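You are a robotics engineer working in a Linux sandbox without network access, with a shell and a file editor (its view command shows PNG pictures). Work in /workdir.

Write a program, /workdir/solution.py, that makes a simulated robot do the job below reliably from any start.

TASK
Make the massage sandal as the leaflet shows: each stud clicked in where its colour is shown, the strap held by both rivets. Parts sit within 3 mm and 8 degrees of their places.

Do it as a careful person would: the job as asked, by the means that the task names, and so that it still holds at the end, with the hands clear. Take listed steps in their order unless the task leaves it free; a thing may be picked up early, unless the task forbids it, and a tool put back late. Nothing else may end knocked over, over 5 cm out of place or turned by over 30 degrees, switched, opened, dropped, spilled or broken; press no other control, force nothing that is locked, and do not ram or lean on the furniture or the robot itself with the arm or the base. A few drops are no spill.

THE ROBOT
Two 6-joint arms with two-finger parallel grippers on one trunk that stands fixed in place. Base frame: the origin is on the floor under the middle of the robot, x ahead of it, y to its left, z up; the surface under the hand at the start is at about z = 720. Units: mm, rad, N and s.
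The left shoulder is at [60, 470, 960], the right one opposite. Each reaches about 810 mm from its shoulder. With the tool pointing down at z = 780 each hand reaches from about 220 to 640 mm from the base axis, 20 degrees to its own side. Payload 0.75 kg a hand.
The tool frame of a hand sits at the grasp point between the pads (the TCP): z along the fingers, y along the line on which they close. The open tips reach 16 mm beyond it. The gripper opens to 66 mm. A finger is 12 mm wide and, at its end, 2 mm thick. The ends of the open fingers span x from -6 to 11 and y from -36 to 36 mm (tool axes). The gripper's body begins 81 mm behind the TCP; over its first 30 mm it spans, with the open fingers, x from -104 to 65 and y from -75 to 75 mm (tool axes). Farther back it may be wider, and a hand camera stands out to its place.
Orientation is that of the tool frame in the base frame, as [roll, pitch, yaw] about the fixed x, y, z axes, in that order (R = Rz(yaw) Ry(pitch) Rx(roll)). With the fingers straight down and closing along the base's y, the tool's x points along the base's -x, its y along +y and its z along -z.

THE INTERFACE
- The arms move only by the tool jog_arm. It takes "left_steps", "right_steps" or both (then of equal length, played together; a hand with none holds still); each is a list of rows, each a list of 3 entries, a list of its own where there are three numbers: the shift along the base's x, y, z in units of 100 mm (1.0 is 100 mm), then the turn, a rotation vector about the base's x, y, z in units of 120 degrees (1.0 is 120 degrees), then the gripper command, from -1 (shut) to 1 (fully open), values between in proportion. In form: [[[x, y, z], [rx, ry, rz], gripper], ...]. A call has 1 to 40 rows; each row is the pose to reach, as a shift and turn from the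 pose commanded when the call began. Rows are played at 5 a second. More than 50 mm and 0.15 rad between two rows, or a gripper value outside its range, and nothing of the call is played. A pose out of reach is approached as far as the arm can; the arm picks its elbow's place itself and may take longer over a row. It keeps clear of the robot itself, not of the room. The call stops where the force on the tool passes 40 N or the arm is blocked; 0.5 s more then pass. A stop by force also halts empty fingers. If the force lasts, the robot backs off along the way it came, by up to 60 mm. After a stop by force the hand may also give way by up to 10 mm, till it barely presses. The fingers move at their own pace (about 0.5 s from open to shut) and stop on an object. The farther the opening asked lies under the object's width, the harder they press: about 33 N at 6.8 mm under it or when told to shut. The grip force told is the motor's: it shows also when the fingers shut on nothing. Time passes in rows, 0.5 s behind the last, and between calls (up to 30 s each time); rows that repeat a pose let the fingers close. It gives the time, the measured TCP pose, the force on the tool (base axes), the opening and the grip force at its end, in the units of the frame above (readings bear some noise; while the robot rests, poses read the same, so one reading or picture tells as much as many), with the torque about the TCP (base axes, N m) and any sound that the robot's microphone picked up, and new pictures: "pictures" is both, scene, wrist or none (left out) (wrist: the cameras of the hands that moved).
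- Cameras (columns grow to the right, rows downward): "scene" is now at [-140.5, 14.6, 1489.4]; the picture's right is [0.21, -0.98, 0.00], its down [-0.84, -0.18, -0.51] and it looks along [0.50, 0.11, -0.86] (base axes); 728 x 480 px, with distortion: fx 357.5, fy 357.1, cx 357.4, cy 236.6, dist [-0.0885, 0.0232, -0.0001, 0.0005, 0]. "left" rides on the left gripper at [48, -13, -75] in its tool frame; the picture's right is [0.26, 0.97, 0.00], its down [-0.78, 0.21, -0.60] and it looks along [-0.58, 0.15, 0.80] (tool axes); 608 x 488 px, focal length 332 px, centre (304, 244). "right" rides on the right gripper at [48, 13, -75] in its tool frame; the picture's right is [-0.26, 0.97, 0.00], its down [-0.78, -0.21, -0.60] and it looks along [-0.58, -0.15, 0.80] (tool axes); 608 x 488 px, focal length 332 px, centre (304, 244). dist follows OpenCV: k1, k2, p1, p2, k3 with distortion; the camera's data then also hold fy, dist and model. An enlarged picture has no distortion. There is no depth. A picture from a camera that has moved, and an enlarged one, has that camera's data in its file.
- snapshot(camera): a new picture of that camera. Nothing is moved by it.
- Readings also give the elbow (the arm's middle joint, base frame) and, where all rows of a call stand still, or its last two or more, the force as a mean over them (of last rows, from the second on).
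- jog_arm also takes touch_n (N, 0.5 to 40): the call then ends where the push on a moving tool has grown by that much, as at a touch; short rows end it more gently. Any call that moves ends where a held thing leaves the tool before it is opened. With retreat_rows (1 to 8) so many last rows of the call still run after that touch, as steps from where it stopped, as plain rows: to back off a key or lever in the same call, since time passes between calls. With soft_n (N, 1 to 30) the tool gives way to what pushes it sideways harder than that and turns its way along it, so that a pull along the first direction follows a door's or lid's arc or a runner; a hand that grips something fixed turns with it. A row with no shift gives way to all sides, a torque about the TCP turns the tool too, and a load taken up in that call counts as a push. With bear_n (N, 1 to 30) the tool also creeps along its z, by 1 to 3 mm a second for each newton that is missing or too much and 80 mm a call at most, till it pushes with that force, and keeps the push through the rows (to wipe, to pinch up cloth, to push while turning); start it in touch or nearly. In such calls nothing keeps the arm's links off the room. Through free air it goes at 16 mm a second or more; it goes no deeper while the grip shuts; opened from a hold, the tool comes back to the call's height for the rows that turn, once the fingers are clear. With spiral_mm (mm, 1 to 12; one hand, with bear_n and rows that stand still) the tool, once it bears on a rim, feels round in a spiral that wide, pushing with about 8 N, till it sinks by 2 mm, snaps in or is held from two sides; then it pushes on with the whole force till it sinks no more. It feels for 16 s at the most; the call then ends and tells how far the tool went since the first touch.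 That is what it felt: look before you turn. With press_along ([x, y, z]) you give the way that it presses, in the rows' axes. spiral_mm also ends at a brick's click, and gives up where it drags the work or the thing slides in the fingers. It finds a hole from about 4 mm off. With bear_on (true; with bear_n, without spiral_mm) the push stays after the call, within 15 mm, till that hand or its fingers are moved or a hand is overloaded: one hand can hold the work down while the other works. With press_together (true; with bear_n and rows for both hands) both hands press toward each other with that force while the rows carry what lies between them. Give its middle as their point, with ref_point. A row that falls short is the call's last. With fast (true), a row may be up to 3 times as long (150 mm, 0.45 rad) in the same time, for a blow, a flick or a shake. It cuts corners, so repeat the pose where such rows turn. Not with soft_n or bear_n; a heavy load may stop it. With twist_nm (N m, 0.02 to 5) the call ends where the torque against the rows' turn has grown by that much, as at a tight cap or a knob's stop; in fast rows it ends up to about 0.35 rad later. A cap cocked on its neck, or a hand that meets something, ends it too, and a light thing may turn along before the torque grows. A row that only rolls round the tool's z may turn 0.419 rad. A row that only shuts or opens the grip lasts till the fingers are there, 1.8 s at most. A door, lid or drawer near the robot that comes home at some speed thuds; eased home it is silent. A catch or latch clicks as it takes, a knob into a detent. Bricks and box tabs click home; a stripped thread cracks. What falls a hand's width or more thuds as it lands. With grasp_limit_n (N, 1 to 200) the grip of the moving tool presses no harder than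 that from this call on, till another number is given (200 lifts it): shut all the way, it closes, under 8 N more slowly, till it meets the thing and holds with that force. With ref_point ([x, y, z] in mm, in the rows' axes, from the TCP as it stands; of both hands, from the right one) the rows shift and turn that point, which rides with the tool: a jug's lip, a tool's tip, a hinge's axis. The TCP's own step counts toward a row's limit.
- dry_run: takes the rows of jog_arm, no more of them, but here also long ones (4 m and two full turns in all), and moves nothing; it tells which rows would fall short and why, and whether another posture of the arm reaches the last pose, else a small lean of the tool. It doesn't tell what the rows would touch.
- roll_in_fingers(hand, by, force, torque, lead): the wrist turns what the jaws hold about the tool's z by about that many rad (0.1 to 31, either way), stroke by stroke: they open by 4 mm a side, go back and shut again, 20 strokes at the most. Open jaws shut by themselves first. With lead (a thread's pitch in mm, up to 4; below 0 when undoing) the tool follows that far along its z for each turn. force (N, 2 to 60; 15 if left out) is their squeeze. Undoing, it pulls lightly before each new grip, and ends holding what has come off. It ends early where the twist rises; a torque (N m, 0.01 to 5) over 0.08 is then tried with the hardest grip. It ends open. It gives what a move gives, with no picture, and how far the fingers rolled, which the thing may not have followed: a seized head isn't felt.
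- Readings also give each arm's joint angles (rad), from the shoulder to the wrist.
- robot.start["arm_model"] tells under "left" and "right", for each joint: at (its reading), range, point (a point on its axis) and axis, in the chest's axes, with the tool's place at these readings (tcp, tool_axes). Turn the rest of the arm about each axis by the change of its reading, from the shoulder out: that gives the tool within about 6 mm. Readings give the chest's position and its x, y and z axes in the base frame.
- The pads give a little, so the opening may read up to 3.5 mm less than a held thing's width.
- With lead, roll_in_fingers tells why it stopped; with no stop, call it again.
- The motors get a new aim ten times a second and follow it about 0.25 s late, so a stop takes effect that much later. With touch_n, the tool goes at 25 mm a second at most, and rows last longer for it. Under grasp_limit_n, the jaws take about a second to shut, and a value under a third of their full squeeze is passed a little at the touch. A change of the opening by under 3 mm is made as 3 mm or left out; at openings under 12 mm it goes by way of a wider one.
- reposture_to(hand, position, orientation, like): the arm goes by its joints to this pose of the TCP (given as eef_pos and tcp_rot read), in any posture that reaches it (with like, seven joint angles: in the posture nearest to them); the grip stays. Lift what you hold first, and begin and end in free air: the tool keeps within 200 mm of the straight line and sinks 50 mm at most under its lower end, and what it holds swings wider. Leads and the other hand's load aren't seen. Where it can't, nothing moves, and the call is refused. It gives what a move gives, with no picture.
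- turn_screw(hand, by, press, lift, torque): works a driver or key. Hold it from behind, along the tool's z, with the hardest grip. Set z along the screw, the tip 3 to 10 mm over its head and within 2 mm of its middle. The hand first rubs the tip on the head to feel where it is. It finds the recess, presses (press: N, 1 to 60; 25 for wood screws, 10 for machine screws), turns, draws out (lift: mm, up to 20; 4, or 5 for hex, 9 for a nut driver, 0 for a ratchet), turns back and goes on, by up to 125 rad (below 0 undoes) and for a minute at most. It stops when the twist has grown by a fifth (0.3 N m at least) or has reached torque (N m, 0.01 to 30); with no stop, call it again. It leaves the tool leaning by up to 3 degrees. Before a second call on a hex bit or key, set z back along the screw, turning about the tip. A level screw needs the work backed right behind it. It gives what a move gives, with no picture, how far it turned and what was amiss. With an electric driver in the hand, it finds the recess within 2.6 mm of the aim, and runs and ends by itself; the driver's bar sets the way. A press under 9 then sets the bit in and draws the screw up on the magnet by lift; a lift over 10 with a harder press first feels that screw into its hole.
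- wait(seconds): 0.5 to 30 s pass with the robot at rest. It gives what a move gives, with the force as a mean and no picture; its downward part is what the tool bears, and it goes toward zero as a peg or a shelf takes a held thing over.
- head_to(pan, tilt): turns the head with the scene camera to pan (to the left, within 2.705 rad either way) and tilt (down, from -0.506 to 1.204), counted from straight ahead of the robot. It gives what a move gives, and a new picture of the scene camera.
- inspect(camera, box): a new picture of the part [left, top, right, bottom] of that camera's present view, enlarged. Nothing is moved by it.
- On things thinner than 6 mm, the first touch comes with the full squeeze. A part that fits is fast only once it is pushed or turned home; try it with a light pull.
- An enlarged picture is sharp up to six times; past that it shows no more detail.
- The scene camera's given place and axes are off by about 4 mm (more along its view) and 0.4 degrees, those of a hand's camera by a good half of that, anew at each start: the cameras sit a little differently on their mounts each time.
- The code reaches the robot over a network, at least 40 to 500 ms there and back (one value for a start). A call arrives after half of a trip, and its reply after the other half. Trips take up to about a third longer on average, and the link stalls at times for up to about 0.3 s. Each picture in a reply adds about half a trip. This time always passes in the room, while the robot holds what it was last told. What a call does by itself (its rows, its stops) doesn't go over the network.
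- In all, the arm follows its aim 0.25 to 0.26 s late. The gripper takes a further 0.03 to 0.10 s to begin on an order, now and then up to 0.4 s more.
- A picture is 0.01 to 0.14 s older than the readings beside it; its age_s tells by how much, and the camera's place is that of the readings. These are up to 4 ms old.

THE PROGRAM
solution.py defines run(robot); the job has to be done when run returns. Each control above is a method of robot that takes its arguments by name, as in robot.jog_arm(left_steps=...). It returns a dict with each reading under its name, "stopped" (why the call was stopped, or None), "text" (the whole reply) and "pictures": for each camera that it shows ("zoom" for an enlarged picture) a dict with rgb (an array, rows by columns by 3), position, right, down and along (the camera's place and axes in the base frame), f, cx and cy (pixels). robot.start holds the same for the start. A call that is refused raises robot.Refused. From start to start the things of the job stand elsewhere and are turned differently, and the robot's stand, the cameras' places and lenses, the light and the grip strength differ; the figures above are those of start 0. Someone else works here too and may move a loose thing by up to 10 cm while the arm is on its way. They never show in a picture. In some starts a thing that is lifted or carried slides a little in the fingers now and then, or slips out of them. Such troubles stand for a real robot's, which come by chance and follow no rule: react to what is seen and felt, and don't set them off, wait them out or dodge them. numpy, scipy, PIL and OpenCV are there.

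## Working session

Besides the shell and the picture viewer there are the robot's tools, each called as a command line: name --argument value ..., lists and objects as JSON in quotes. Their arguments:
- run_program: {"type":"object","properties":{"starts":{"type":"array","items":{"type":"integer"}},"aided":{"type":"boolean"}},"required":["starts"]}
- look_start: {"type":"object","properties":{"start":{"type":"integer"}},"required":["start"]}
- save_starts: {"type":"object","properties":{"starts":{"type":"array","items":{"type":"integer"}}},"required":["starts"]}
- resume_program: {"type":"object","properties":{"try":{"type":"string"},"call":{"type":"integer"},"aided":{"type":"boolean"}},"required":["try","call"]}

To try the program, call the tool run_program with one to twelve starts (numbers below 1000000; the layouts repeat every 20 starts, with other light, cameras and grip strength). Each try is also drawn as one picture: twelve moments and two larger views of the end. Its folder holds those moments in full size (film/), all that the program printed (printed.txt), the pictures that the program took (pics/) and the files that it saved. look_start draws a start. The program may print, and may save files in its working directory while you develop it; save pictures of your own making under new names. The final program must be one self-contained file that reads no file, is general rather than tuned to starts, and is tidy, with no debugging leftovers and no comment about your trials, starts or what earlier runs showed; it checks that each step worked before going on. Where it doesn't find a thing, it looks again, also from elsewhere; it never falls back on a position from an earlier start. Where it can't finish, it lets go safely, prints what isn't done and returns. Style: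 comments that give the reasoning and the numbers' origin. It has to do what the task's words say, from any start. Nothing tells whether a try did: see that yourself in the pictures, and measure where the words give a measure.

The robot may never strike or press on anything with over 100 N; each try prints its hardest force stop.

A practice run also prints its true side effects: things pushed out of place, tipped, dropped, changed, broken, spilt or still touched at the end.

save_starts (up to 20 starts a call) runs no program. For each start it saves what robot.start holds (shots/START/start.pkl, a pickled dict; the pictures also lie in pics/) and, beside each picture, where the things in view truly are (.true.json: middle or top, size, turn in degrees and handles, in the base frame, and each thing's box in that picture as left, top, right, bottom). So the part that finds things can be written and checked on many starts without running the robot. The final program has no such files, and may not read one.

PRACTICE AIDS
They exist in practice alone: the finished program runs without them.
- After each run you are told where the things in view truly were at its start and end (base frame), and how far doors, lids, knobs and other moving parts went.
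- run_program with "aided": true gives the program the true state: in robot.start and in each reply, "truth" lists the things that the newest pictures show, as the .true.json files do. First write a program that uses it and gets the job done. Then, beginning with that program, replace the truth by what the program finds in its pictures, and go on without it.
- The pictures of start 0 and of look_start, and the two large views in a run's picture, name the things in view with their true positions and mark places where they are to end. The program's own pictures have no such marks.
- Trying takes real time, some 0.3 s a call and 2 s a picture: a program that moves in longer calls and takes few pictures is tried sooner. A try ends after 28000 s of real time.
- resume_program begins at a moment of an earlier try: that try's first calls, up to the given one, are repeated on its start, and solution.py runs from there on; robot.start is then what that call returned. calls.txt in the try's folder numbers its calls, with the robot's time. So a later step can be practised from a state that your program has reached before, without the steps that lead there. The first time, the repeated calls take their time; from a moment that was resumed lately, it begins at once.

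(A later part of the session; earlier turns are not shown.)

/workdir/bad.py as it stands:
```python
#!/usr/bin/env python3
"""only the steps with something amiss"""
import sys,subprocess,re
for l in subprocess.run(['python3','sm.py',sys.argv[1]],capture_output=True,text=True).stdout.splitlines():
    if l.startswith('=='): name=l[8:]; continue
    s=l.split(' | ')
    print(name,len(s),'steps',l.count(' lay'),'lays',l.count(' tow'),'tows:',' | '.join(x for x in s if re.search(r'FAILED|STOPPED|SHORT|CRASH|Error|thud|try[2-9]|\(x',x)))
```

run_program --starts '[5000,5001,5002,5003,5004,5005,5006,5007,5009,5010,5013,5019]' --aided true

```text
start 5000: the program ran to its end; ended at 1993 s after 1138 calls; force stops 0; side effects: none; picture: runs/070_start5000/film.png
truly, at the start (base frame, mm): wooden sandal sole middle [501.0, 1.0, 742.0], turned -9.0 degrees; black sandal strap middle [410.0, 233.0, 763.0], turned -158.0 degrees; large red massage stud middle [504.0, 251.0, 741.0], turned -87.0 degrees; medium yellow massage stud middle [391.0, 359.0, 738.0], turned -119.0 degrees; small blue massage stud middle [470.0, -110.0, 746.0], turned -90.0 degrees; large red massage stud middle [520.0, -110.0, 747.0], turned -90.0 degrees; medium yellow massage stud middle [623.0, 327.0, 730.0], turned -3.0 degrees; small blue massage stud middle [420.0, 310.0, 746.0], turned -90.0 degrees; medium yellow massage stud middle [579.0, -147.0, 738.0], turned -137.0 degrees; large red massage stud middle [638.0, 398.0, 731.0], turned 86.0 degrees; medium yellow massage stud middle [470.0, -160.0, 746.0], turned -90.0 degrees; small blue massage stud middle [470.0, 360.0, 746.0], turned -90.0 degrees; brass rivet middle [361.0, -122.0, 736.0], turned 69.0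 degrees; brass rivet middle [380.0, -173.0, 736.0], turned 88.0 degrees; grey work board middle [460.0, 100.0, 732.0], turned -90.0 degrees; cream brush cup middle [660.0, -270.0, 768.0], turned -90.0 degrees
truly, at the end (base frame, mm): wooden sandal sole middle [389.0, 113.0, 742.0], turned -69.0 degrees; black sandal strap middle [396.0, 90.0, 780.0], turned -70.0 degrees; large red massage stud middle [388.0, 159.0, 756.0], turned -115.0 degrees; medium yellow massage stud middle [354.0, 144.0, 756.0], turned -149.0 degrees; small blue massage stud middle [385.0, 114.0, 755.0], turned -74.0 degrees; large red massage stud middle [441.0, 45.0, 756.0], turned -41.0 degrees; medium yellow massage stud middle [377.0, 192.0, 756.0], turned -89.0 degrees; small blue massage stud middle [436.0, 9.0, 755.0], turned 170.0 degrees; medium yellow massage stud middle [400.0, 78.0, 756.0], turned -178.0 degrees; large red massage stud middle [349.0, 216.0, 756.0], turned 91.0 degrees; medium yellow massage stud middle [401.0, 31.0, 756.0], turned -108.0 degrees; small blue massage stud middle [343.0, 179.0, 755.0], turned -116.0 degrees; brass rivet middle [349.0, 102.0, 756.0], turned 73.0 degrees; brass rivet middle [422.0, 130.0, 756.0], turned 97.0 degrees
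Did not work: it is not where it was
Done: ten studs and both rivets have clicked in.

start 5001: the program ran to its end; ended at 1603 s after 892 calls; force stops 0; side effects: none; picture: runs/070_start5001/film.png
truly, at the start (base frame, mm): wooden sandal sole middle [472.0, 0.0, 742.0], turned -90.0 degrees; black sandal strap middle [339.0, 54.0, 763.0], turned -18.0 degrees; large red massage stud middle [420.0, 210.0, 747.0], turned -90.0 degrees; medium yellow massage stud middle [370.0, 260.0, 746.0], turned -90.0 degrees; small blue massage stud middle [420.0, -210.0, 746.0], turned -90.0 degrees; large red massage stud middle [540.0, -210.0, 740.0], turned 88.0 degrees; medium yellow massage stud middle [537.0, 177.0, 738.0], turned -80.0 degrees; small blue massage stud middle [384.0, 155.0, 736.0], turned 49.0 degrees; medium yellow massage stud middle [517.0, -246.0, 738.0], turned -35.0 degrees; large red massage stud middle [488.0, 319.0, 741.0], turned 81.0 degrees; medium yellow massage stud middle [434.0, -305.0, 738.0], turned 5.0 degrees; small blue massage stud middle [420.0, 260.0, 746.0], turned -90.0 degrees; brass rivet middle [335.0, -180.0, 736.0], turned 5.0 degrees; brass rivet middle [310.0, -242.0, 736.0], turned 19.0 degrees; grey work board middle [410.0, 0.0, 732.0], turned -90.0 degrees
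truly, at the end (base frame, mm): wooden sandal sole middle [394.0, 45.0, 742.0], turned -149.0 degrees; black sandal strap middle [372.0, 35.0, 780.0], turned -149.0 degrees; large red massage stud middle [488.0, 102.0, 756.0], turned -135.0 degrees; medium yellow massage stud middle [470.0, 70.0, 756.0], turned -137.0 degrees; small blue massage stud middle [300.0, -19.0, 755.0], turned 163.0 degrees; large red massage stud middle [336.0, -18.0, 756.0], turned 59.0 degrees; medium yellow massage stud middle [316.0, 19.0, 756.0], turned 97.0 degrees; small blue massage stud middle [394.0, 49.0, 755.0], turned -164.0 degrees; medium yellow massage stud middle [362.0, 28.0, 756.0], turned -76.0 degrees; large red massage stud middle [439.0, 54.0, 756.0], turned 21.0 degrees; medium yellow massage stud middle [419.0, 84.0, 756.0], turned -134.0 degrees; small blue massage stud middle [451.0, 102.0, 755.0], turned -123.0 degrees; brass rivet middle [377.0, 82.0, 756.0], turned 28.0 degrees; brass rivet middle [417.0, 15.0, 756.0], turned 73.0 degrees
Done: ten studs and both rivets have clicked in.

start 5002: the program ran to its end; ended at 2840 s after 1442 calls; force stops 0; side effects: none; picture: runs/070_start5002/film.png
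truly, at the start (base frame, mm): wooden sandal sole middle [471.0, 10.0, 742.0], turned -91.0 degrees; black sandal strap middle [308.0, 48.0, 763.0], turned -58.0 degrees; large red massage stud middle [397.0, 186.0, 741.0], turned -123.0 degrees; medium yellow massage stud middle [336.0, 274.0, 738.0], turned -139.0 degrees; small blue massage stud middle [415.0, -199.0, 746.0], turned -91.0 degrees; large red massage stud middle [508.0, -199.0, 741.0], turned 17.0 degrees; medium yellow massage stud middle [472.0, 220.0, 746.0], turned -91.0 degrees; medium yellow massage stud middle [563.0, -219.0, 730.0], turned 25.0 degrees; large red massage stud middle [538.0, 252.0, 741.0], turned -135.0 degrees; medium yellow massage stud middle [404.0, -288.0, 738.0], turned -125.0 degrees; small blue massage stud middle [435.0, 317.0, 736.0], turned -63.0 degrees; brass rivet middle [365.0, -198.0, 743.0], turned -91.0 degrees; brass rivet middle [334.0, -216.0, 736.0], turned 134.0 degrees; grey work board middle [409.0, 11.0, 732.0], turned -91.0 degrees; pale blue toothbrush middle [715.0, 291.0, 727.0], turned 95.0 degrees
truly, at the end (base frame, mm): wooden sandal sole middle [400.0, -50.0, 742.0], turned -53.0 degrees; black sandal strap middle [413.0, -71.0, 780.0], turned -53.0 degrees; large red massage stud middle [387.0, -5.0, 756.0], turned 117.0 degrees; medium yellow massage stud middle [359.0, -29.0, 756.0], turned -104.0 degrees; small blue massage stud middle [338.0, 2.0, 755.0], turned 162.0 degrees; large red massage stud middle [469.0, -101.0, 756.0], turned 47.0 degrees; medium yellow massage stud middle [368.0, 24.0, 756.0], turned 173.0 degrees; small blue massage stud middle [473.0, -137.0, 755.0], turned -73.0 degrees; medium yellow massage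 stud middle [421.0, -80.0, 756.0], turned 16.0 degrees; large red massage stud middle [334.0, 39.0, 756.0], turned -168.0 degrees; medium yellow massage stud middle [434.0, -125.0, 756.0], turned -93.0 degrees; small blue massage stud middle [397.0, -50.0, 755.0], turned -179.0 degrees; brass rivet middle [365.0, -71.0, 756.0], turned 63.0 degrees; brass rivet middle [427.0, -24.0, 756.0], turned -151.0 degrees; horsehair polish brush middle [600.0, -680.0, 738.0], turned -78.0 degrees
Did not work: the strap is not where it was
Did not work: the strap is not where it was
Done: ten studs and both rivets have clicked in.

start 5003: the program ran to its end; ended at 2195 s after 1060 calls; force stops 0; side effects: none; picture: runs/070_start5003/film.png
truly, at the start (base frame, mm): wooden sandal sole middle [539.0, -217.0, 742.0], turned -59.0 degrees; black sandal strap middle [311.0, -166.0, 763.0], turned 83.0 degrees; large red massage stud middle [395.0, -26.0, 741.0], turned 108.0 degrees; medium yellow massage stud middle [329.0, 35.0, 738.0], turned -56.0 degrees; small blue massage stud middle [420.0, -410.0, 746.0], turned -90.0 degrees; large red massage stud middle [470.0, -410.0, 747.0], turned -90.0 degrees; medium yellow massage stud middle [470.0, 10.0, 746.0], turned -90.0 degrees; small blue massage stud middle [297.0, -29.0, 736.0], turned 19.0 degrees; medium yellow massage stud middle [509.0, -469.0, 738.0], turned 0.0 degrees; large red massage stud middle [437.0, 189.0, 730.0], turned 61.0 degrees; medium yellow massage stud middle [420.0, -460.0, 746.0], turned -90.0 degrees; small blue massage stud middle [392.0, 107.0, 736.0], turned -88.0 degrees; brass rivet middle [311.0, -443.0, 736.0], turned -60.0 degrees; brass rivet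 middle [315.0, -477.0, 736.0], turned 53.0 degrees; grey work board middle [410.0, -200.0, 732.0], turned -90.0 degrees
truly, at the end (base frame, mm): wooden sandal sole middle [333.0, -97.0, 742.0], turned -68.0 degrees; black sandal strap middle [340.0, -120.0, 780.0], turned -67.0 degrees; large red massage stud middle [331.0, -51.0, 756.0], turned -166.0 degrees; medium yellow massage stud middle [320.0, -18.0, 756.0], turned -96.0 degrees; small blue massage stud middle [329.0, -96.0, 755.0], turned -123.0 degrees; large red massage stud middle [386.0, -164.0, 756.0], turned -65.0 degrees; medium yellow massage stud middle [345.0, -132.0, 756.0], turned -49.0 degrees; small blue massage stud middle [286.0, -32.0, 755.0], turned -44.0 degrees; medium yellow massage stud middle [298.0, -67.0, 756.0], turned -47.0 degrees; large red massage stud middle [291.0, 5.0, 756.0], turned -45.0 degrees; medium yellow massage stud middle [347.0, -178.0, 756.0], turned -76.0 degrees; small blue massage stud middle [381.0, -200.0, 755.0], turned -90.0 degrees; brass rivet middle [365.0, -79.0, 756.0], turned 121.0 degrees; brass rivet middle [293.0, -108.0, 756.0], turned 120.0 degrees
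Done: ten studs and both rivets have clicked in.

start 5004: the program ran to its end; ended at 1701 s after 938 calls; force stops 0; side effects: none; picture: runs/070_start5004/film.png
truly, at the start (base frame, mm): wooden sandal sole middle [458.0, -64.0, 742.0], turned -7.0 degrees; black sandal strap middle [362.0, 80.0, 763.0], turned 51.0 degrees; large red massage stud middle [435.0, 217.0, 741.0], turned -10.0 degrees; medium yellow massage stud middle [346.0, 359.0, 738.0], turned 49.0 degrees; small blue massage stud middle [420.0, -160.0, 746.0], turned -90.0 degrees; large red massage stud middle [539.0, -185.0, 741.0], turned 83.0 degrees; medium yellow massage stud middle [500.0, 232.0, 738.0], turned 6.0 degrees; small blue massage stud middle [329.0, 271.0, 736.0], turned 29.0 degrees; medium yellow massage stud middle [536.0, -242.0, 738.0], turned -96.0 degrees; large red massage stud middle [503.0, 348.0, 741.0], turned -32.0 degrees; medium yellow massage stud middle [447.0, -245.0, 738.0], turned 84.0 degrees; small blue massage stud middle [448.0, 366.0, 736.0], turned 30.0 degrees; brass rivet middle [370.0, -160.0, 743.0], turned -90.0 degrees; brass rivet middle [396.0, -262.0, 736.0], turned 14.0 degrees; grey work board middle [410.0, 50.0, 732.0], turned -90.0 degrees; pale blue toothbrush middle [715.0, 341.0, 727.0], turned 95.0 degrees
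truly, at the end (base frame, mm): wooden sandal sole middle [397.0, -74.0, 742.0], turned -6.0 degrees; black sandal strap middle [421.0, -79.0, 780.0], turned -6.0 degrees; large red massage stud middle [356.0, -54.0, 756.0], turned -114.0 degrees; medium yellow massage stud middle [434.0, -80.0, 756.0], turned 109.0 degrees; small blue massage stud middle [395.0, -77.0, 755.0], turned -106.0 degrees; large red massage stud middle [482.0, -58.0, 756.0], turned 58.0 degrees; medium yellow massage stud middle [321.0, -48.0, 756.0], turned -109.0 degrees; small blue massage stud middle [511.0, -79.0, 755.0], turned -88.0 degrees; medium yellow massage stud middle [354.0, -91.0, 756.0], turned -87.0 degrees; large red massage stud middle [288.0, -63.0, 756.0], turned 162.0 degrees; medium yellow massage stud middle [476.0, -100.0, 756.0], turned -136.0 degrees; small blue massage stud middle [318.0, -85.0, 755.0], turned 63.0 degrees; brass rivet middle [397.0, -37.0, 756.0], turned 161.0 degrees; brass rivet middle [389.0, -114.0, 756.0], turned 179.0 degrees; horsehair polish brush middle [600.0, -630.0, 738.0], turned -78.0 degrees
Done: ten studs and both rivets have clicked in.

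start 5005: the program ran to its end; ended at 1844 s after 983 calls; force stops 0; side effects: none; picture: runs/070_start5005/film.png
truly, at the start (base frame, mm): wooden sandal sole middle [596.0, -133.0, 742.0], turned 69.0 degrees; black sandal strap middle [392.0, -39.0, 763.0], turned -19.0 degrees; large red massage stud middle [472.0, 100.0, 747.0], turned -91.0 degrees; medium yellow massage stud middle [362.0, 169.0, 738.0], turned -58.0 degrees; small blue massage stud middle [468.0, -320.0, 746.0], turned -91.0 degrees; large red massage stud middle [588.0, -321.0, 740.0], turned 89.0 degrees; medium yellow massage stud middle [528.0, 66.0, 738.0], turned 10.0 degrees; small blue massage stud middle [359.0, 132.0, 736.0], turned -90.0 degrees; medium yellow massage stud middle [507.0, -397.0, 737.0], turned -20.0 degrees; large red massage stud middle [549.0, 193.0, 741.0], turned 79.0 degrees; medium yellow massage stud middle [454.0, -409.0, 738.0], turned -19.0 degrees; small blue massage stud middle [478.0, 197.0, 736.0], turned 51.0 degrees; brass rivet middle [357.0, -322.0, 736.0], turned -74.0 degrees; brass rivet middle [363.0, -390.0, 736.0], turned -70.0 degrees; grey work board middle [460.0, -110.0, 732.0], turned -91.0 degrees
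truly, at the end (base frame, mm): wooden sandal sole middle [388.0, -40.0, 742.0], turned -63.0 degrees; black sandal strap middle [397.0, -63.0, 780.0], turned -63.0 degrees; large red massage stud middle [383.0, 6.0, 756.0], turned -174.0 degrees; medium yellow massage stud middle [369.0, 38.0, 756.0], turned 76.0 degrees; small blue massage stud middle [336.0, 21.0, 755.0], turned -131.0 degrees; large red massage stud middle [447.0, -103.0, 756.0], turned 59.0 degrees; medium yellow massage stud middle [351.0, -12.0, 756.0], turned -76.0 degrees; small blue massage stud middle [384.0, -39.0, 755.0], turned -180.0 degrees; medium yellow massage stud middle [403.0, -73.0, 756.0], turned -90.0 degrees; large red massage stud middle [338.0, 59.0, 756.0], turned 71.0 degrees; medium yellow massage stud middle [409.0, -120.0, 756.0], turned 166.0 degrees; small blue massage stud middle [445.0, -138.0, 755.0], turned -77.0 degrees; brass rivet middle [350.0, -55.0, 756.0], turned 122.0 degrees; brass rivet middle [419.0, -19.0, 756.0], turned 132.0 degrees
Done: ten studs and both rivets have clicked in.

start 5006: the program ran to its end; ended at 1872 s after 1081 calls; force stops 0; side effects: none; picture: runs/070_start5006/film.png
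truly, at the start (base frame, mm): wooden sandal sole middle [581.0, -55.0, 742.0], turned -49.0 degrees; black sandal strap middle [340.0, -20.0, 763.0], turned -20.0 degrees; large red massage stud middle [476.0, 116.0, 741.0], turned -103.0 degrees; medium yellow massage stud middle [395.0, 252.0, 738.0], turned -125.0 degrees; large red massage stud middle [565.0, -263.0, 741.0], turned -169.0 degrees; medium yellow massage stud middle [574.0, 125.0, 738.0], turned -131.0 degrees; small blue massage stud middle [365.0, 132.0, 736.0], turned -57.0 degrees; medium yellow massage stud middle [545.0, -351.0, 738.0], turned 31.0 degrees; large red massage stud middle [578.0, 187.0, 741.0], turned -81.0 degrees; medium yellow massage stud middle [470.0, -310.0, 746.0], turned -90.0 degrees; small blue massage stud middle [470.0, 210.0, 746.0], turned -90.0 degrees; brass rivet middle [420.0, -260.0, 743.0], turned -90.0 degrees; brass rivet middle [358.0, -352.0, 736.0], turned 0.0 degrees; grey work board middle [460.0, -50.0, 732.0], turned -90.0 degrees
truly, at the end (base frame, mm): wooden sandal sole middle [385.0, -27.0, 742.0], turned -56.0 degrees; black sandal strap middle [397.0, -47.0, 780.0], turned -56.0 degrees; large red massage stud middle [374.0, 18.0, 756.0], turned -120.0 degrees; medium yellow massage stud middle [356.0, 48.0, 756.0], turned 47.0 degrees; small blue massage stud middle [454.0, -117.0, 755.0], turned -105.0 degrees; large red massage stud middle [451.0, -82.0, 756.0], turned 109.0 degrees; medium yellow massage stud middle [404.0, -58.0, 756.0], turned 44.0 degrees; small blue massage stud middle [381.0, -27.0, 755.0], turned 179.0 degrees; medium yellow massage stud middle [415.0, -104.0, 756.0], turned -165.0 degrees; large red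 massage stud middle [323.0, 64.0, 756.0], turned -68.0 degrees; medium yellow massage stud middle [344.0, -4.0, 756.0], turned -160.0 degrees; small blue massage stud middle [325.0, 27.0, 755.0], turned -126.0 degrees; brass rivet middle [349.0, -46.0, 756.0], turned 138.0 degrees; brass rivet middle [413.0, -2.0, 756.0], turned 178.0 degrees
Done: ten studs and both rivets have clicked in.

start 5007: the program ran to its end; ended at 1896 s after 1019 calls; force stops 0; side effects: none; picture: runs/070_start5007/film.png
truly, at the start (base frame, mm): wooden sandal sole middle [541.0, -145.0, 742.0], turned -131.0 degrees; black sandal strap middle [321.0, -125.0, 763.0], turned -143.0 degrees; large red massage stud middle [417.0, 39.0, 740.0], turned 0.0 degrees; medium yellow massage stud middle [340.0, 168.0, 738.0], turned -114.0 degrees; small blue massage stud middle [420.0, -310.0, 746.0], turned -90.0 degrees; large red massage stud middle [517.0, -311.0, 741.0], turned 73.0 degrees; medium yellow massage stud middle [513.0, 135.0, 738.0], turned -65.0 degrees; small blue massage stud middle [377.0, 20.0, 736.0], turned -60.0 degrees; large red massage stud middle [519.0, 182.0, 741.0], turned -91.0 degrees; medium yellow massage stud middle [420.0, -360.0, 746.0], turned -90.0 degrees; small blue massage stud middle [420.0, 160.0, 746.0], turned -90.0 degrees; brass rivet middle [311.0, -326.0, 736.0], turned -56.0 degrees; brass rivet middle [391.0, -399.0, 736.0], turned -8.0 degrees; grey work board middle [410.0, -100.0, 732.0], turned -90.0 degrees
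truly, at the end (base frame, mm): wooden sandal sole middle [385.0, -112.0, 742.0], turned -157.0 degrees; black sandal strap middle [362.0, -120.0, 780.0], turned -156.0 degrees; large red massage stud middle [486.0, -69.0, 756.0], turned -105.0 degrees; medium yellow massage stud middle [304.0, -128.0, 756.0], turned 93.0 degrees; small blue massage stud middle [449.0, -64.0, 755.0], turned -104.0 degrees; large red massage stud middle [318.0, -167.0, 756.0], turned 75.0 degrees; medium yellow massage stud middle [350.0, -125.0, 756.0], turned -44.0 degrees; small blue massage stud middle [283.0, -163.0, 755.0], turned 118.0 degrees; medium yellow massage stud middle [415.0, -77.0, 756.0], turned -164.0 degrees; large red massage stud middle [431.0, -110.0, 756.0], turned 169.0 degrees; medium yellow massage stud middle [464.0, -98.0, 756.0], turned 169.0 degrees; small blue massage stud middle [386.0, -109.0, 755.0], turned -133.0 degrees; brass rivet middle [403.0, -145.0, 756.0], turned 91.0 degrees; brass rivet middle [373.0, -73.0, 756.0], turned 175.0 degrees
Did not work: it is not where it was
Did not work: a brass part did not click
Did not work: a brass part did not click
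Did not work: the sole does not look as it should
Done: ten studs and both rivets have clicked in.

start 5009: the program ran to its end; ended at 2027 s after 1128 calls; force stops 0; side effects: none; picture: runs/070_start5009/film.png
truly, at the start (base frame, mm): wooden sandal sole middle [535.0, -190.0, 742.0], turned -174.0 degrees; black sandal strap middle [383.0, -41.0, 763.0], turned 27.0 degrees; large red massage stud middle [477.0, 108.0, 747.0], turned -90.0 degrees; medium yellow massage stud middle [316.0, 130.0, 730.0], turned 180.0 degrees; small blue massage stud middle [474.0, -312.0, 746.0], turned -90.0 degrees; large red massage stud middle [551.0, -291.0, 741.0], turned 57.0 degrees; medium yellow massage stud middle [499.0, 67.0, 738.0], turned -107.0 degrees; small blue massage stud middle [459.0, 58.0, 736.0], turned -96.0 degrees; medium yellow massage stud middle [555.0, -352.0, 738.0], turned 65.0 degrees; large red massage stud middle [527.0, 157.0, 747.0], turned -90.0 degrees; medium yellow massage stud middle [477.0, -398.0, 738.0], turned 57.0 degrees; small blue massage stud middle [483.0, 190.0, 736.0], turned 37.0 degrees; brass rivet middle [375.0, -317.0, 736.0], turned 69.0 degrees; brass rivet middle [361.0, -376.0, 736.0], turned 64.0 degrees; grey work board middle [465.0, -102.0, 732.0], turned -90.0 degrees
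truly, at the end (base frame, mm): wooden sandal sole middle [370.0, -64.0, 742.0], turned -90.0 degrees; black sandal strap middle [368.0, -89.0, 780.0], turned -89.0 degrees; large red massage stud middle [369.0, 46.0, 756.0], turned -40.0 degrees; medium yellow massage stud middle [352.0, -145.0, 756.0], turned 2.0 degrees; small blue massage stud middle [351.0, 14.0, 755.0], turned -100.0 degrees; large red massage stud middle [386.0, -21.0, 756.0], turned 57.0 degrees; medium yellow massage stud middle [388.0, 14.0, 756.0], turned 58.0 degrees; small blue massage stud middle [367.0, -62.0, 755.0], turned -123.0 degrees; medium yellow massage stud middle [368.0, -101.0, 756.0], turned -59.0 degrees; large red massage stud middle [394.0, -147.0, 756.0], turned -165.0 degrees; medium yellow massage stud middle [349.0, -23.0, 756.0], turned -104.0 degrees; small blue massage stud middle [377.0, -178.0, 755.0], turned -150.0 degrees; brass rivet middle [329.0, -60.0, 756.0], turned 135.0 degrees; brass rivet middle [407.0, -60.0, 756.0], turned 137.0 degrees
Did not work: the fingers missed a yellow part
Did not work: the fingers missed a blue part
Done: ten studs and both rivets have clicked in.

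start 5010: the program ran to its end; ended at 1664 s after 901 calls; force stops 0; side effects: none; picture: runs/070_start5010/film.png
truly, at the start (base frame, mm): wooden sandal sole middle [477.0, 29.0, 742.0], turned 88.0 degrees; black sandal strap middle [317.0, 126.0, 763.0], turned -85.0 degrees; large red massage stud middle [420.0, 260.0, 747.0], turned -90.0 degrees; medium yellow massage stud middle [287.0, 348.0, 738.0], turned -29.0 degrees; small blue massage stud middle [420.0, -160.0, 746.0], turned -90.0 degrees; large red massage stud middle [522.0, -183.0, 741.0], turned -48.0 degrees; medium yellow massage stud middle [467.0, 222.0, 738.0], turned -37.0 degrees; small blue massage stud middle [273.0, 253.0, 736.0], turned 89.0 degrees; medium yellow massage stud middle [532.0, -236.0, 738.0], turned -55.0 degrees; large red massage stud middle [472.0, 342.0, 741.0], turned 94.0 degrees; medium yellow massage stud middle [446.0, -257.0, 738.0], turned 0.0 degrees; small blue massage stud middle [420.0, 310.0, 746.0], turned -90.0 degrees; brass rivet middle [350.0, -133.0, 736.0], turned 81.0 degrees; brass rivet middle [386.0, -278.0, 726.0], turned -88.0 degrees; grey work board middle [410.0, 50.0, 732.0], turned -90.0 degrees; pale blue toothbrush middle [715.0, 341.0, 727.0], turned 95.0 degrees
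truly, at the end (base frame, mm): wooden sandal sole middle [366.0, 15.0, 742.0], turned 131.0 degrees; black sandal strap middle [351.0, 35.0, 780.0], turned 130.0 degrees; large red massage stud middle [381.0, -28.0, 756.0], turned 160.0 degrees; large red massage stud middle [437.0, -68.0, 756.0], turned -35.0 degrees; medium yellow massage stud middle [327.0, 88.0, 756.0], turned 74.0 degrees; small blue massage stud middle [431.0, -32.0, 755.0], turned 104.0 degrees; medium yellow massage stud middle [408.0, -2.0, 756.0], turned 88.0 degrees; large red massage stud middle [293.0, 63.0, 756.0], turned -2.0 degrees; medium yellow massage stud middle [403.0, -56.0, 756.0], turned 166.0 degrees; small blue massage stud middle [287.0, 98.0, 755.0], turned -143.0 degrees; brass rivet middle [399.0, 39.0, 756.0], turned -63.0 degrees; brass rivet middle [340.0, -12.0, 756.0], turned -61.0 degrees
Did not work: the fingers missed a brass part
Did not work: the fingers missed a brass part
Did not work: the fingers missed a brass part
Done: ten studs and both rivets have clicked in.

start 5013: the program ran to its end; ended at 2326 s after 1109 calls; force stops 1, the hardest at 40 N; side effects: none; picture: runs/070_start5013/film.png
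truly, at the start (base frame, mm): wooden sandal sole middle [552.0, -169.0, 742.0], turned 51.0 degrees; black sandal strap middle [353.0, -90.0, 763.0], turned -101.0 degrees; large red massage stud middle [420.0, 10.0, 747.0], turned -90.0 degrees; medium yellow massage stud middle [316.0, 82.0, 738.0], turned -73.0 degrees; small blue massage stud middle [420.0, -410.0, 746.0], turned -90.0 degrees; large red massage stud middle [525.0, -396.0, 741.0], turned 47.0 degrees; medium yellow massage stud middle [523.0, 19.0, 738.0], turned -5.0 degrees; small blue massage stud middle [350.0, -21.0, 736.0], turned -43.0 degrees; medium yellow massage stud middle [493.0, -500.0, 738.0], turned 46.0 degrees; large red massage stud middle [493.0, 94.0, 741.0], turned 0.0 degrees; medium yellow massage stud middle [440.0, -493.0, 738.0], turned -32.0 degrees; small blue massage stud middle [454.0, 106.0, 736.0], turned 42.0 degrees; brass rivet middle [394.0, -379.0, 736.0], turned 27.0 degrees; brass rivet middle [322.0, -501.0, 736.0], turned -18.0 degrees; grey work board middle [410.0, -200.0, 732.0], turned -90.0 degrees; cream brush cup middle [610.0, -570.0, 768.0], turned -90.0 degrees
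truly, at the end (base frame, mm): wooden sandal sole middle [411.0, -114.0, 742.0], turned -12.0 degrees; black sandal strap middle [434.0, -121.0, 780.0], turned -12.0 degrees; large red massage stud middle [372.0, -89.0, 756.0], turned -25.0 degrees; medium yellow massage stud middle [446.0, -123.0, 756.0], turned 164.0 degrees; small blue massage stud middle [330.0, -116.0, 755.0], turned -110.0 degrees; large red massage stud middle [497.0, -107.0, 756.0], turned 94.0 degrees; medium yellow massage stud middle [338.0, -80.0, 756.0], turned 136.0 degrees; small blue massage stud middle [523.0, -131.0, 755.0], turned 168.0 degrees; large red massage stud middle [303.0, -91.0, 756.0], turned -5.0 degrees; medium yellow massage stud middle [366.0, -126.0, 756.0], turned -60.0 degrees; small blue massage stud middle [408.0, -116.0, 755.0], turned -76.0 degrees; brass rivet middle [414.0, -77.0, 756.0], turned 165.0 degrees; brass rivet middle [398.0, -153.0, 756.0], turned 165.0 degrees
Did not work: the blue part does not look as it should
Done: ten studs and both rivets have clicked in.

start 5019: the program ran to its end; ended at 2140 s after 1107 calls; force stops 0; side effects: none; picture: runs/070_start5019/film.png
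truly, at the start (base frame, mm): wooden sandal sole middle [501.0, -11.0, 742.0], turned -105.0 degrees; black sandal strap middle [287.0, -15.0, 760.0], turned -54.0 degrees; large red massage stud middle [389.0, 153.0, 741.0], turned 43.0 degrees; medium yellow massage stud middle [313.0, 269.0, 738.0], turned -33.0 degrees; small blue massage stud middle [415.0, -213.0, 746.0], turned -90.0 degrees; large red massage stud middle [465.0, -213.0, 747.0], turned -90.0 degrees; medium yellow massage stud middle [504.0, 221.0, 738.0], turned 43.0 degrees; small blue massage stud middle [318.0, 144.0, 736.0], turned -103.0 degrees; medium yellow massage stud middle [542.0, -307.0, 738.0], turned 58.0 degrees; large red massage stud middle [469.0, 257.0, 747.0], turned -90.0 degrees; medium yellow massage stud middle [385.0, -307.0, 738.0], turned 21.0 degrees; small blue massage stud middle [420.0, 287.0, 736.0], turned 49.0 degrees; brass rivet middle [335.0, -242.0, 736.0], turned 49.0 degrees; brass rivet middle [365.0, -262.0, 743.0], turned -90.0 degrees; grey work board middle [407.0, -3.0, 732.0], turned -90.0 degrees; pale blue toothbrush middle [715.0, 291.0, 727.0], turned 95.0 degrees
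truly, at the end (base frame, mm): wooden sandal sole middle [354.0, -60.0, 742.0], turned -45.0 degrees; black sandal strap middle [370.0, -79.0, 780.0], turned -44.0 degrees; large red massage stud middle [276.0, 17.0, 756.0], turned -30.0 degrees; medium yellow massage stud middle [311.0, 7.0, 756.0], turned 90.0 degrees; small blue massage stud middle [285.0, -19.0, 755.0], turned 164.0 degrees; large red massage stud middle [430.0, -102.0, 756.0], turned 165.0 degrees; medium yellow massage stud middle [310.0, -46.0, 756.0], turned -74.0 degrees; small blue massage stud middle [350.0, -61.0, 755.0], turned 60.0 degrees; medium yellow massage stud middle [379.0, -88.0, 756.0], turned 151.0 degrees; large red massage stud middle [335.0, -19.0, 756.0], turned 133.0 degrees; medium yellow massage stud middle [399.0, -130.0, 756.0], turned -163.0 degrees; small blue massage stud middle [439.0, -136.0, 755.0], turned 136.0 degrees; brass rivet middle [377.0, -31.0, 756.0], turned -167.0 degrees; brass rivet middle [322.0, -87.0, 756.0], turned 93.0 degrees
Did not work: it is not where it was
Done: ten studs and both rivets have clicked in.
```

```bash
cd /workdir && python3 bad.py 070 | cut -c1-700; grep -h "^examine brass" runs/070_start5010/log.txt | cut -c1-170; grep -h "^board" runs/070_start5010/log.txt | tail -3
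```

```text
070_start5000 31 steps 8 lays 3 tows: @519 l re(644,393,733) a-130 w5.56 FAILED it is not where it was | @902 l br(367,-107,736) a50 felt SET11 silent try2 | @1032 l br(366,-106,736) a50 SET10 silent try2
070_start5001 23 steps 8 lays 1 tows: @539 r ye(431,-97,738) a50 SET6 try2
070_start5002 32 steps 8 lays 2 tows: @74 strap r FAILED the strap is not where it was | @114 strap r FAILED the strap is not where it was | @325 l bl(428,313,736) a50 SET5 try2 | (x13) | (x2) | @1236 r br(360,-195,745) a40 felt SET11 silent try2 | @1362 r br(325,-140,736) a50 felt SET10 try2
070_start5003 27 steps 9 lays 2 tows: @154 r ye(495,-145,738) a50 felt SET1 try2 | @282 r bl(443,-102,736) a50 SET2 try2 | @582 r ye(474,-335,738) a50 SET4 try2 | @675 r bl(446,-52,736) a50 SET9 try2
070_start5004 23 steps 8 lays 1 tows: @425 r ye(319,-198,738) a50 felt SET8 try2
070_start5005 27 steps 9 lays 3 tows: @95 tow+++++ SHORT ["right hand out of reach, approached as far as the arm can: row tow+ | @164 r ye(454,-405,738) a50 SET8 try2
070_start5006 28 steps 8 lays 3 tows: @298 r ye(393,-207,738) a50 SET8 try3 | @806 l ye(372,196,738) a50 felt SET6 try2
070_start5007 29 steps 9 lays 1 tows: @386 r ye(481,-195,738) a50 SET4 try2 | @786 r br(480,-191,736) a50 FAILED it is not where it was | @914 PRESSED 11 False 1 ([375.0, -73.0, 758.0], 115.0, 0) FAILED a brass part did not click | @941 PRESSED 11 False 2 ([373.0, -73.0, 758.0], 176.0, 0) FAILED a brass part did not click | @969 FAILED the sole does not look as it should
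070_start5009 29 steps 9 lays 3 tows: @536 l ye(310,125,732) a140 w5.56 FAILED the fingers missed a yellow part | @647 l bl(472,186,736) a-110 w5.56 FAILED the fingers missed a blue part | @695 r bl(484,-4,736) a50 SET9 try2 | @799 r ye(381,-264,738) a50 SET6 try2 | @894 l ye(353,128,738) a50 SET1 try2
070_start5010 24 steps 6 lays 1 tows: @243 r ye(443,-251,738) a50 felt SET1 try4 | @762 r br(383,-275,726) a-49 w22 STOPPED stopped in row 2 (right hand): the held thing left the tool; t FAILED the fingers missed a brass part | @782 r br(390,-273,726) a-122 w22 FAILED the fingers missed a brass part | @804 r br(398,-275,726) a139 w22 FAILED the fingers missed a brass part
070_start5013 32 steps 11 lays 1 tows: @127 r bl(354,-30,736) a100 FAILED the blue part does not look as it should | @139 r re(531,-402,739) a40 STOPPED stopped in row 8 (right hand): the force on the tool passed it SET7 silent | @572 r ye(424,-309,738) a50 SET4 try2 | @1009 r br(400,-339,736) a50 SET10 silent try2
070_start5019 31 steps 11 lays 1 tows: @250 l bl(419,97,736) a50 SET5 silent try2 | @742 l bl(360,126,736) a-90 FAILED it is not where it was | @913 r br(368,-261,745) a30 felt SET11 try2
examine brass 0.5 [383.6, -275.8, 726.0] [1.0, 0.02, 0.0] 720.0 seen-off [0.97, -1.29, -2.1] ([386.0, -278.0, 726.0], -88.0, 90)
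examine brass 0.52 [347.5, -131.6, 736.0] [0.99, -0.17, 0.0] 730.0 seen-off [1.7, -1.3, -0.86] ([350.0, -133.0, 736.0], 81.0, 90)
examine brass 0.48 [308.9, -183.4, 736.0] [0.37, -0.93, 0.0] 730.0 seen-off [-1.3, 4.9, -2.2] ([312.0, -183.0, 736.0], 22.0, 90)
examine brass 0.49 [390.5, -273.8, 726.0] [1.0, 0.09, -0.0] 720.0 seen-off [-3.2, 1.3, -2.2] ([392.0, -276.0, 726.0], -83.0, 90)
examine brass 0.51 [398.9, -275.4, 726.0] [0.99, 0.16, -0.0] 720.0 seen-off [-3.9, 3.0, -2.0] ([399.0, -276.0, 726.0], -80.0, 90)
examine brass 0.46 [404.6, -274.7, 726.0] [0.97, 0.25, 0.0] 720.0 seen-off [-4.8, 3.1, -1.6] ([405.0, -275.0, 726.0], -75.0, 90)
examine brass 0.46 [309.2, -218.0, 736.0] [-0.03, 1.0, -0.0] 730.0 seen-off [0.3, -1.7, -0.9] ([312.0, -221.0, 736.0], 3.0, 90)
board 12 [406.2, 50.5, 0.0] 0.41 [5.8, 0.6, -8.3] 0.28
board 12 [405.4, 52.3, 0.0] 0.38 [5.5, 0.5, -7.9] 0.27
board 12 [405.4, 52.3, 0.0] 0.38 [5.5, 0.5, -7.8] 0.26
```

```bash
cd /workdir && python3 sm.py 070_start5002 | cut -c1-1800; grep -n "^--- step" runs/070_start5002/log.txt | awk '{printf "%s ",$5}'; echo; python3 sm.py 070_start5010 | cut -c1-1800 | tr '|' '\n' | tail -9; python3 sm.py 070_start5007 | tr '|' '\n' | tail -9
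```

```text
== runs/070_start5002
@0 l ye(465,220,745) a20 felt SET1 | @74 strap r FAILED the strap is not where it was | @85 tow+++ | @114 strap r FAILED the strap is not where it was | @125 strap l lay | @151 tow | @175 r re(500,-198,739) a20 felt SET7 | @225 r ye(403,-286,738) a50 SET8 silent | @266 PRESSED 8 True 0 ([434.0, -125.0, 756.0], -93.0, 0) | @287 r bl(409,-198,745) a20 SET2 | @325 l bl(428,313,736) a50 SET5 try2 | @391 l re(389,185,739) a20 SET3 | @429 l re(529,251,739) a20 SET0 | @469 r ye(558,-218,732) a150 w5.56 lay | @500 r ye(309,-134,738) a-90 lay | @527 r ye(302,-129,738) a50 SET6 silent | @568 PRESSED 6 True 0 ([420.0, -80.0, 756.0], 16.0, 0) | @595 l bl(312,180,736) a-70 lay | @621 r bl(305,-116,736) a50 SET9 try1 | @680 l ye(334,274,738) a-50 lay | @706 r ye(307,-143,738) a50 SET4 silent | @750 PRESSED 4 True 0 ([359.0, -28.0, 756.0], -104.0, 0) | @776 strap l lay | (x13) | @1136 strap r lay | (x2) | @1194 strap r | @1236 r br(360,-195,745) a40 felt SET11 silent try2 | @1311 PRESSED 11 True 0 ([364.0, -70.0, 756.0], 63.0, 0) | @1335 r br(327,-215,736) a110 w5.56 lay | @1362 r br(325,-140,736) a50 felt SET10 try2 | @1435 END []
0 74 85 114 125 151 175 225 266 287 325 391 429 469 500 527 568 595 621 680 706 750 776 803 830 857 884 911 939 967 996 1024 1052 1079 1108 1136 1168 1194 1236 1311 1335 1362 1435 
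 @636 strap l 
 @677 r br(347,-131,736) a-50 lay 
 @705 r br(308,-183,736) a50 SET11 try1 
 @762 r br(383,-275,726) a-49 w22 STOPPED stopped in row 2 (right hand): the held thing left the tool; t FAILED the fingers missed a brass part 
 @782 r br(390,-273,726) a-122 w22 FAILED the fingers missed a brass part 
 @804 r br(398,-275,726) a139 w22 FAILED the fingers missed a brass part 
 @827 r br(404,-274,726) a80 w23 lay 
 @853 r br(309,-218,736) a50 SET10 
 @895 END []
 @786 r br(480,-191,736) a50 FAILED it is not where it was 
 @799 r br(521,-137,736) a50 SET10 
 @843 r br(390,-401,736) a80 lay 
 @869 l br(389,11,736) a50 SET11 silent 
 @914 PRESSED 11 False 1 ([375.0, -73.0, 758.0], 115.0, 0) FAILED a brass part did not click 
 @941 PRESSED 11 False 2 ([373.0, -73.0, 758.0], 176.0, 0) FAILED a brass part did not click 
 @969 FAILED the sole does not look as it should 
 @988 PRESSED 11 True 0 ([373.0, -73.0, 756.0], 175.0, 0) 
 @1012 END []
```

```bash
cd /workdir && sed -n '/^--- step at call 776/,/^--- step at call 1236/p' runs/070_start5002/log.txt | grep -E "^--- step|^PICK|^LAY|^sole cost|^tow|^strap |FAILED" | cut -c1-170 | head -100; sed -n '/^--- step at call 74 /,/^--- step at call 175/p' runs/070_start5002/log.txt | grep -E "^--- step|^PICK|^LAY|^sole|^tow|^strap |FAILED" | cut -c1-170
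```

```text
--- step at call 776 t 1430.4 cpu 108.68
strap [467.1, 498.8, 751.5] [0.3, 0.4, 62.7] ([472.0, 497.0, 753.0], 63.0, 0)
sole cost [0.85]
PICK STRAP left 7.96 [-0.2, 0.1, -0.98] 49.0
LAY strap 7.88 [319.5, 183.2, 750.3] [0.2, 0.34, -0.92] [-0.0, -0.25, 0.97]
--- step at call 803 t 1492.1 cpu 124.99
strap [312.0, 164.9, 763.0] [-2.2, 1.6, -88.1] ([319.0, 165.0, 763.0], -88.0, 0)
sole cost [0.85]
PICK STRAP left 7.96 [-0.2, 0.1, -0.98] 49.0
LAY strap 7.88 [319.5, 183.2, 750.3] [0.21, 0.33, -0.92] [-0.0, -0.25, 0.97]
--- step at call 830 t 1560.4 cpu 148.08
strap [314.0, 164.0, 761.5] [0.1, 0.3, -87.8] ([320.0, 163.0, 763.0], -88.0, 0)
sole cost [0.85]
PICK STRAP left 7.96 [-0.2, 0.1, -0.98] 49.0
LAY strap 7.88 [319.5, 183.2, 750.3] [0.21, 0.26, -0.94] [-0.0, -0.25, 0.97]
--- step at call 857 t 1626.8 cpu 169.29
strap [310.0, 163.0, 761.9] [-1.0, 0.0, -86.9] ([317.0, 163.0, 763.0], -87.0, 0)
sole cost [0.85]
PICK STRAP left 7.96 [-0.2, 0.1, -0.98] 49.0
LAY strap 7.88 [319.5, 183.2, 750.3] [0.22, 0.33, -0.92] [-0.0, -0.25, 0.97]
--- step at call 884 t 1691.5 cpu 189.04
strap [312.0, 164.7, 765.0] [-0.3, 0.7, -88.0] ([320.0, 165.0, 763.0], -88.0, 0)
sole cost [0.85]
PICK STRAP left 7.96 [-0.2, 0.1, -0.98] 49.0
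LAY strap 7.88 [319.5, 183.2, 750.3] [0.21, 0.26, -0.94] [-0.0, -0.25, 0.97]
--- step at call 911 t 1758.2 cpu 210.66
strap [311.2, 163.1, 762.4] [-1.7, 0.3, -87.0] ([318.0, 163.0, 763.0], -88.0, 0)
sole cost [0.85]
PICK STRAP left 7.96 [-0.2, 0.1, -0.98] 49.0
LAY strap 7.88 [319.5, 183.2, 750.3] [0.2, 0.34, -0.92] [-0.0, -0.25, 0.97]
--- step at call 939 t 1827.5 cpu 232.47
strap [311.7, 165.1, 765.5] [0.8, -1.2, -88.3] ([321.0, 165.0, 763.0], -89.0, 0)
sole cost [0.85]
PICK STRAP left 9.22 [-0.2, -0.1, -0.98] 49.0
LAY strap 9.11 [319.5, 183.2, 750.3] [-0.22, 0.33, -0.92] [-0.0, -0.25, 0.97]
--- step at call 967 t 1897.7 cpu 255.31
strap [313.7, 161.9, 762.1] [-0.2, 0.9, -87.1] ([320.0, 163.0, 763.0], -87.0, 0)
sole cost [0.84]
PICK STRAP left 9.9 [-0.2, 0.1, -0.98] 49.0
LAY strap 10.97 [337.1, 176.4, 750.3] [0.31, 0.12, -0.94] [-0.12, -0.21, 0.97]
--- step at call 996 t 1969.4 cpu 277.52
strap [320.1, 159.7, 762.7] [-3.0, 0.5, -116.4] ([328.0, 161.0, 763.0], -118.0, 0)
sole cost [0.84]
PICK STRAP left 10.21 [-0.2, 0.1, -0.98] 49.0
LAY strap 10.2 [451.1, 102.0, 750.3] [0.38, -0.01, -0.92] [-0.21, -0.12, 0.97]
--- step at call 1024 t 2037.2 cpu 297.47
strap [435.1, 98.6, 761.9] [-0.9, 0.5, -147.5] ([440.0, 97.0, 763.0], -147.0, 0)
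sole cost [0.87]
PICK STRAP left 10.81 [-0.2, -0.1, -0.98] 49.0
LAY strap 10.69 [451.5, 105.9, 750.3] [0.22, -0.11, -0.97] [-0.21, -0.12, 0.97]
--- step at call 1052 t 2093.9 cpu 306.84
strap [435.0, 99.3, 761.4] [-0.8, 0.1, -149.0] ([439.0, 97.0, 763.0], -149.0, 0)
sole cost [0.87]
PICK STRAP left 11.1 [-0.2, 0.1, -0.98] 49.0
LAY strap 10.12 [319.9, 185.2, 750.3] [0.23, 0.33, -0.92] [-0.0, -0.25, 0.97]
--- step at call 1079 t 2151.0 cpu 315.84
strap [316.1, 164.7, 765.0] [5.9, 5.9, -88.7] ([322.0, 164.0, 766.0], -89.0, 7)
sole cost [0.84]
PICK STRAP left 10.78 [-0.19, -0.3, -0.94] 49.0
LAY strap 9.06 [337.1, 178.4, 750.3] [0.1, -0.23, -0.97] [-0.12, -0.21, 0.97]
--- step at call 1108 t 2221.4 cpu 336.69
strap [322.3, 160.2, 762.7] [-3.0, 0.5, -117.8] ([330.0, 160.0, 763.0], -119.0, 0)
sole cost [0.84]
PICK STRAP left 10.86 [-0.2, 0.1, -0.98] 49.0
LAY strap 11.5 [319.4, 183.2, 750.3] [-0.24, 0.14, -0.96] [-0.0, -0.25, 0.97]
--- step at call 1136 t 2288.1 cpu 355.79
strap [312.3, 162.4, 763.5] [-2.0, 1.5, -87.1] ([320.0, 164.0, 763.0], -87.0, 0)
sole cost [0.83]
PICK STRAP right 10.11 [-0.61, 0.0, -0.8] 13.4
LAY strap 8.26 [467.3, -461.1, 723.6] [0.3, -0.4, -0.87] [0.12, -0.21, 0.97]
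--- step at call 1168 t 2369.8 cpu 374.36
strap [456.9, -446.3, 752.9] [2.1, 2.0, 117.5] ([461.0, -444.0, 753.0], 118.0, 0)
sole cost [0.84]
PICK STRAP right 5.96 [-0.2, -0.1, -0.98] 49.0
LAY strap 3.8 [304.1, -504.5, 727.0] [0.01, -0.23, -0.97] [0.0, 0.0, 1.0]
--- step at call 1194 t 2416.5 cpu 378.8
strap [315.4, -485.1, 752.2] [-0.3, 1.8, 30.9] ([321.0, -488.0, 753.0], 30.0, 0)
sole cost [0.88]
PICK STRAP right 2.07 [-0.2, 0.1, -0.98] 49.0
--- step at call 1236 t 2482.7 cpu 383.44
--- step at call 74 t 141.8 cpu 7.55
sole 16 16 [462.3, 8.6, 754.0] [-0.3, 0.2, -90.9] ([471.0, 10.0, 742.0], -91.0, 0)
strap [303.1, 48.0, 763.1] [-1.3, 1.9, -57.9] ([308.0, 48.0, 763.0], -58.0, 0)
sole cost [8.9]
tow? () [(5.8, 'left', 1)]
tow? ('strap',) [(7.4, 'left', 1)]
PICK STRAP right 3.28 [-0.2, 0.1, -0.98] 49.0
FAILED the strap is not where it was
--- step at call 85 t 166.8 cpu 11.05
sole 16 16 [462.4, 8.6, 753.9] [-0.3, 0.2, -90.9] ([471.0, 10.0, 742.0], -91.0, 0)
strap [303.2, 48.0, 763.1] [-1.3, 1.8, -57.9] ([308.0, 48.0, 763.0], -58.0, 0)
sole cost [9.0]
tow? () [(5.8, 'left', 1)]
tow? ('strap',) [(7.3, 'left', 1)]
sole 15 16 [470.8, -7.7, 754.2] [-0.3, 0.2, -95.1] ([479.0, -6.0, 742.0], -95.0, 0)
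sole 15 16 [477.3, -29.0, 754.0] [-0.3, 0.3, -95.5] ([486.0, -28.0, 742.0], -96.0, 0)
sole 15 19 [436.6, -44.7, 754.0] [-0.2, 0.2, -74.3] ([444.0, -43.0, 742.0], -74.0, 0)
sole 15 19 [432.4, -42.0, 754.0] [-0.2, 0.2, -73.3] ([440.0, -40.0, 742.0], -73.0, 0)
--- step at call 114 t 215.3 cpu 14.81
sole 16 17 [432.7, -42.0, 754.0] [-0.3, 0.2, -73.3] ([440.0, -40.0, 742.0], -73.0, 0)
strap [303.0, 48.0, 763.1] [-1.2, 1.8, -57.8] ([308.0, 48.0, 763.0], -58.0, 0)
sole cost [2.78]
tow? () [(-0.0, 'left', 1), (-0.2, 'right', 1)]
tow? ('strap',) [(1.8, 'left', 1), (1.6, 'right', 1)]
PICK STRAP right 3.12 [-0.2, 0.1, -0.98] 49.0
FAILED the strap is not where it was
--- step at call 125 t 240.7 cpu 18.57
sole 16 17 [432.7, -42.0, 754.0] [-0.3, 0.2, -73.3] ([440.0, -40.0, 742.0], -73.0, 0)
strap [303.0, 48.0, 763.1] [-1.2, 1.8, -57.8] ([308.0, 48.0, 763.0], -58.0, 0)
sole cost [2.78]
tow? () [(-0.1, 'left', 1), (-0.3, 'right', 1)]
tow? ('strap',) [(1.7, 'left', 1), (1.5, 'right', 1)]
PICK STRAP left 3.94 [-0.2, -0.1, -0.98] 49.0
LAY strap 3.21 [454.9, 484.6, 727.0] [0.13, -0.18, -0.97] [0.0, 0.0, 1.0]
--- step at call 151 t 296.5 cpu 23.96
sole 16 17 [432.7, -42.0, 754.0] [-0.2, 0.2, -73.3] ([440.0, -40.0, 742.0], -73.0, 0)
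strap [467.1, 498.7, 751.5] [0.2, 0.5, 62.7] ([472.0, 497.0, 753.0], 63.0, 0)
sole cost [2.78]
tow? () [(1.8, 'left', 1), (1.6, 'right', 1)]
sole 11 15 [393.9, -52.3, 754.0] [-0.2, 0.2, -54.4] ([400.0, -50.0, 742.0], -54.0, 0)
--- step at call 175 t 336.2 cpu 27.01
```

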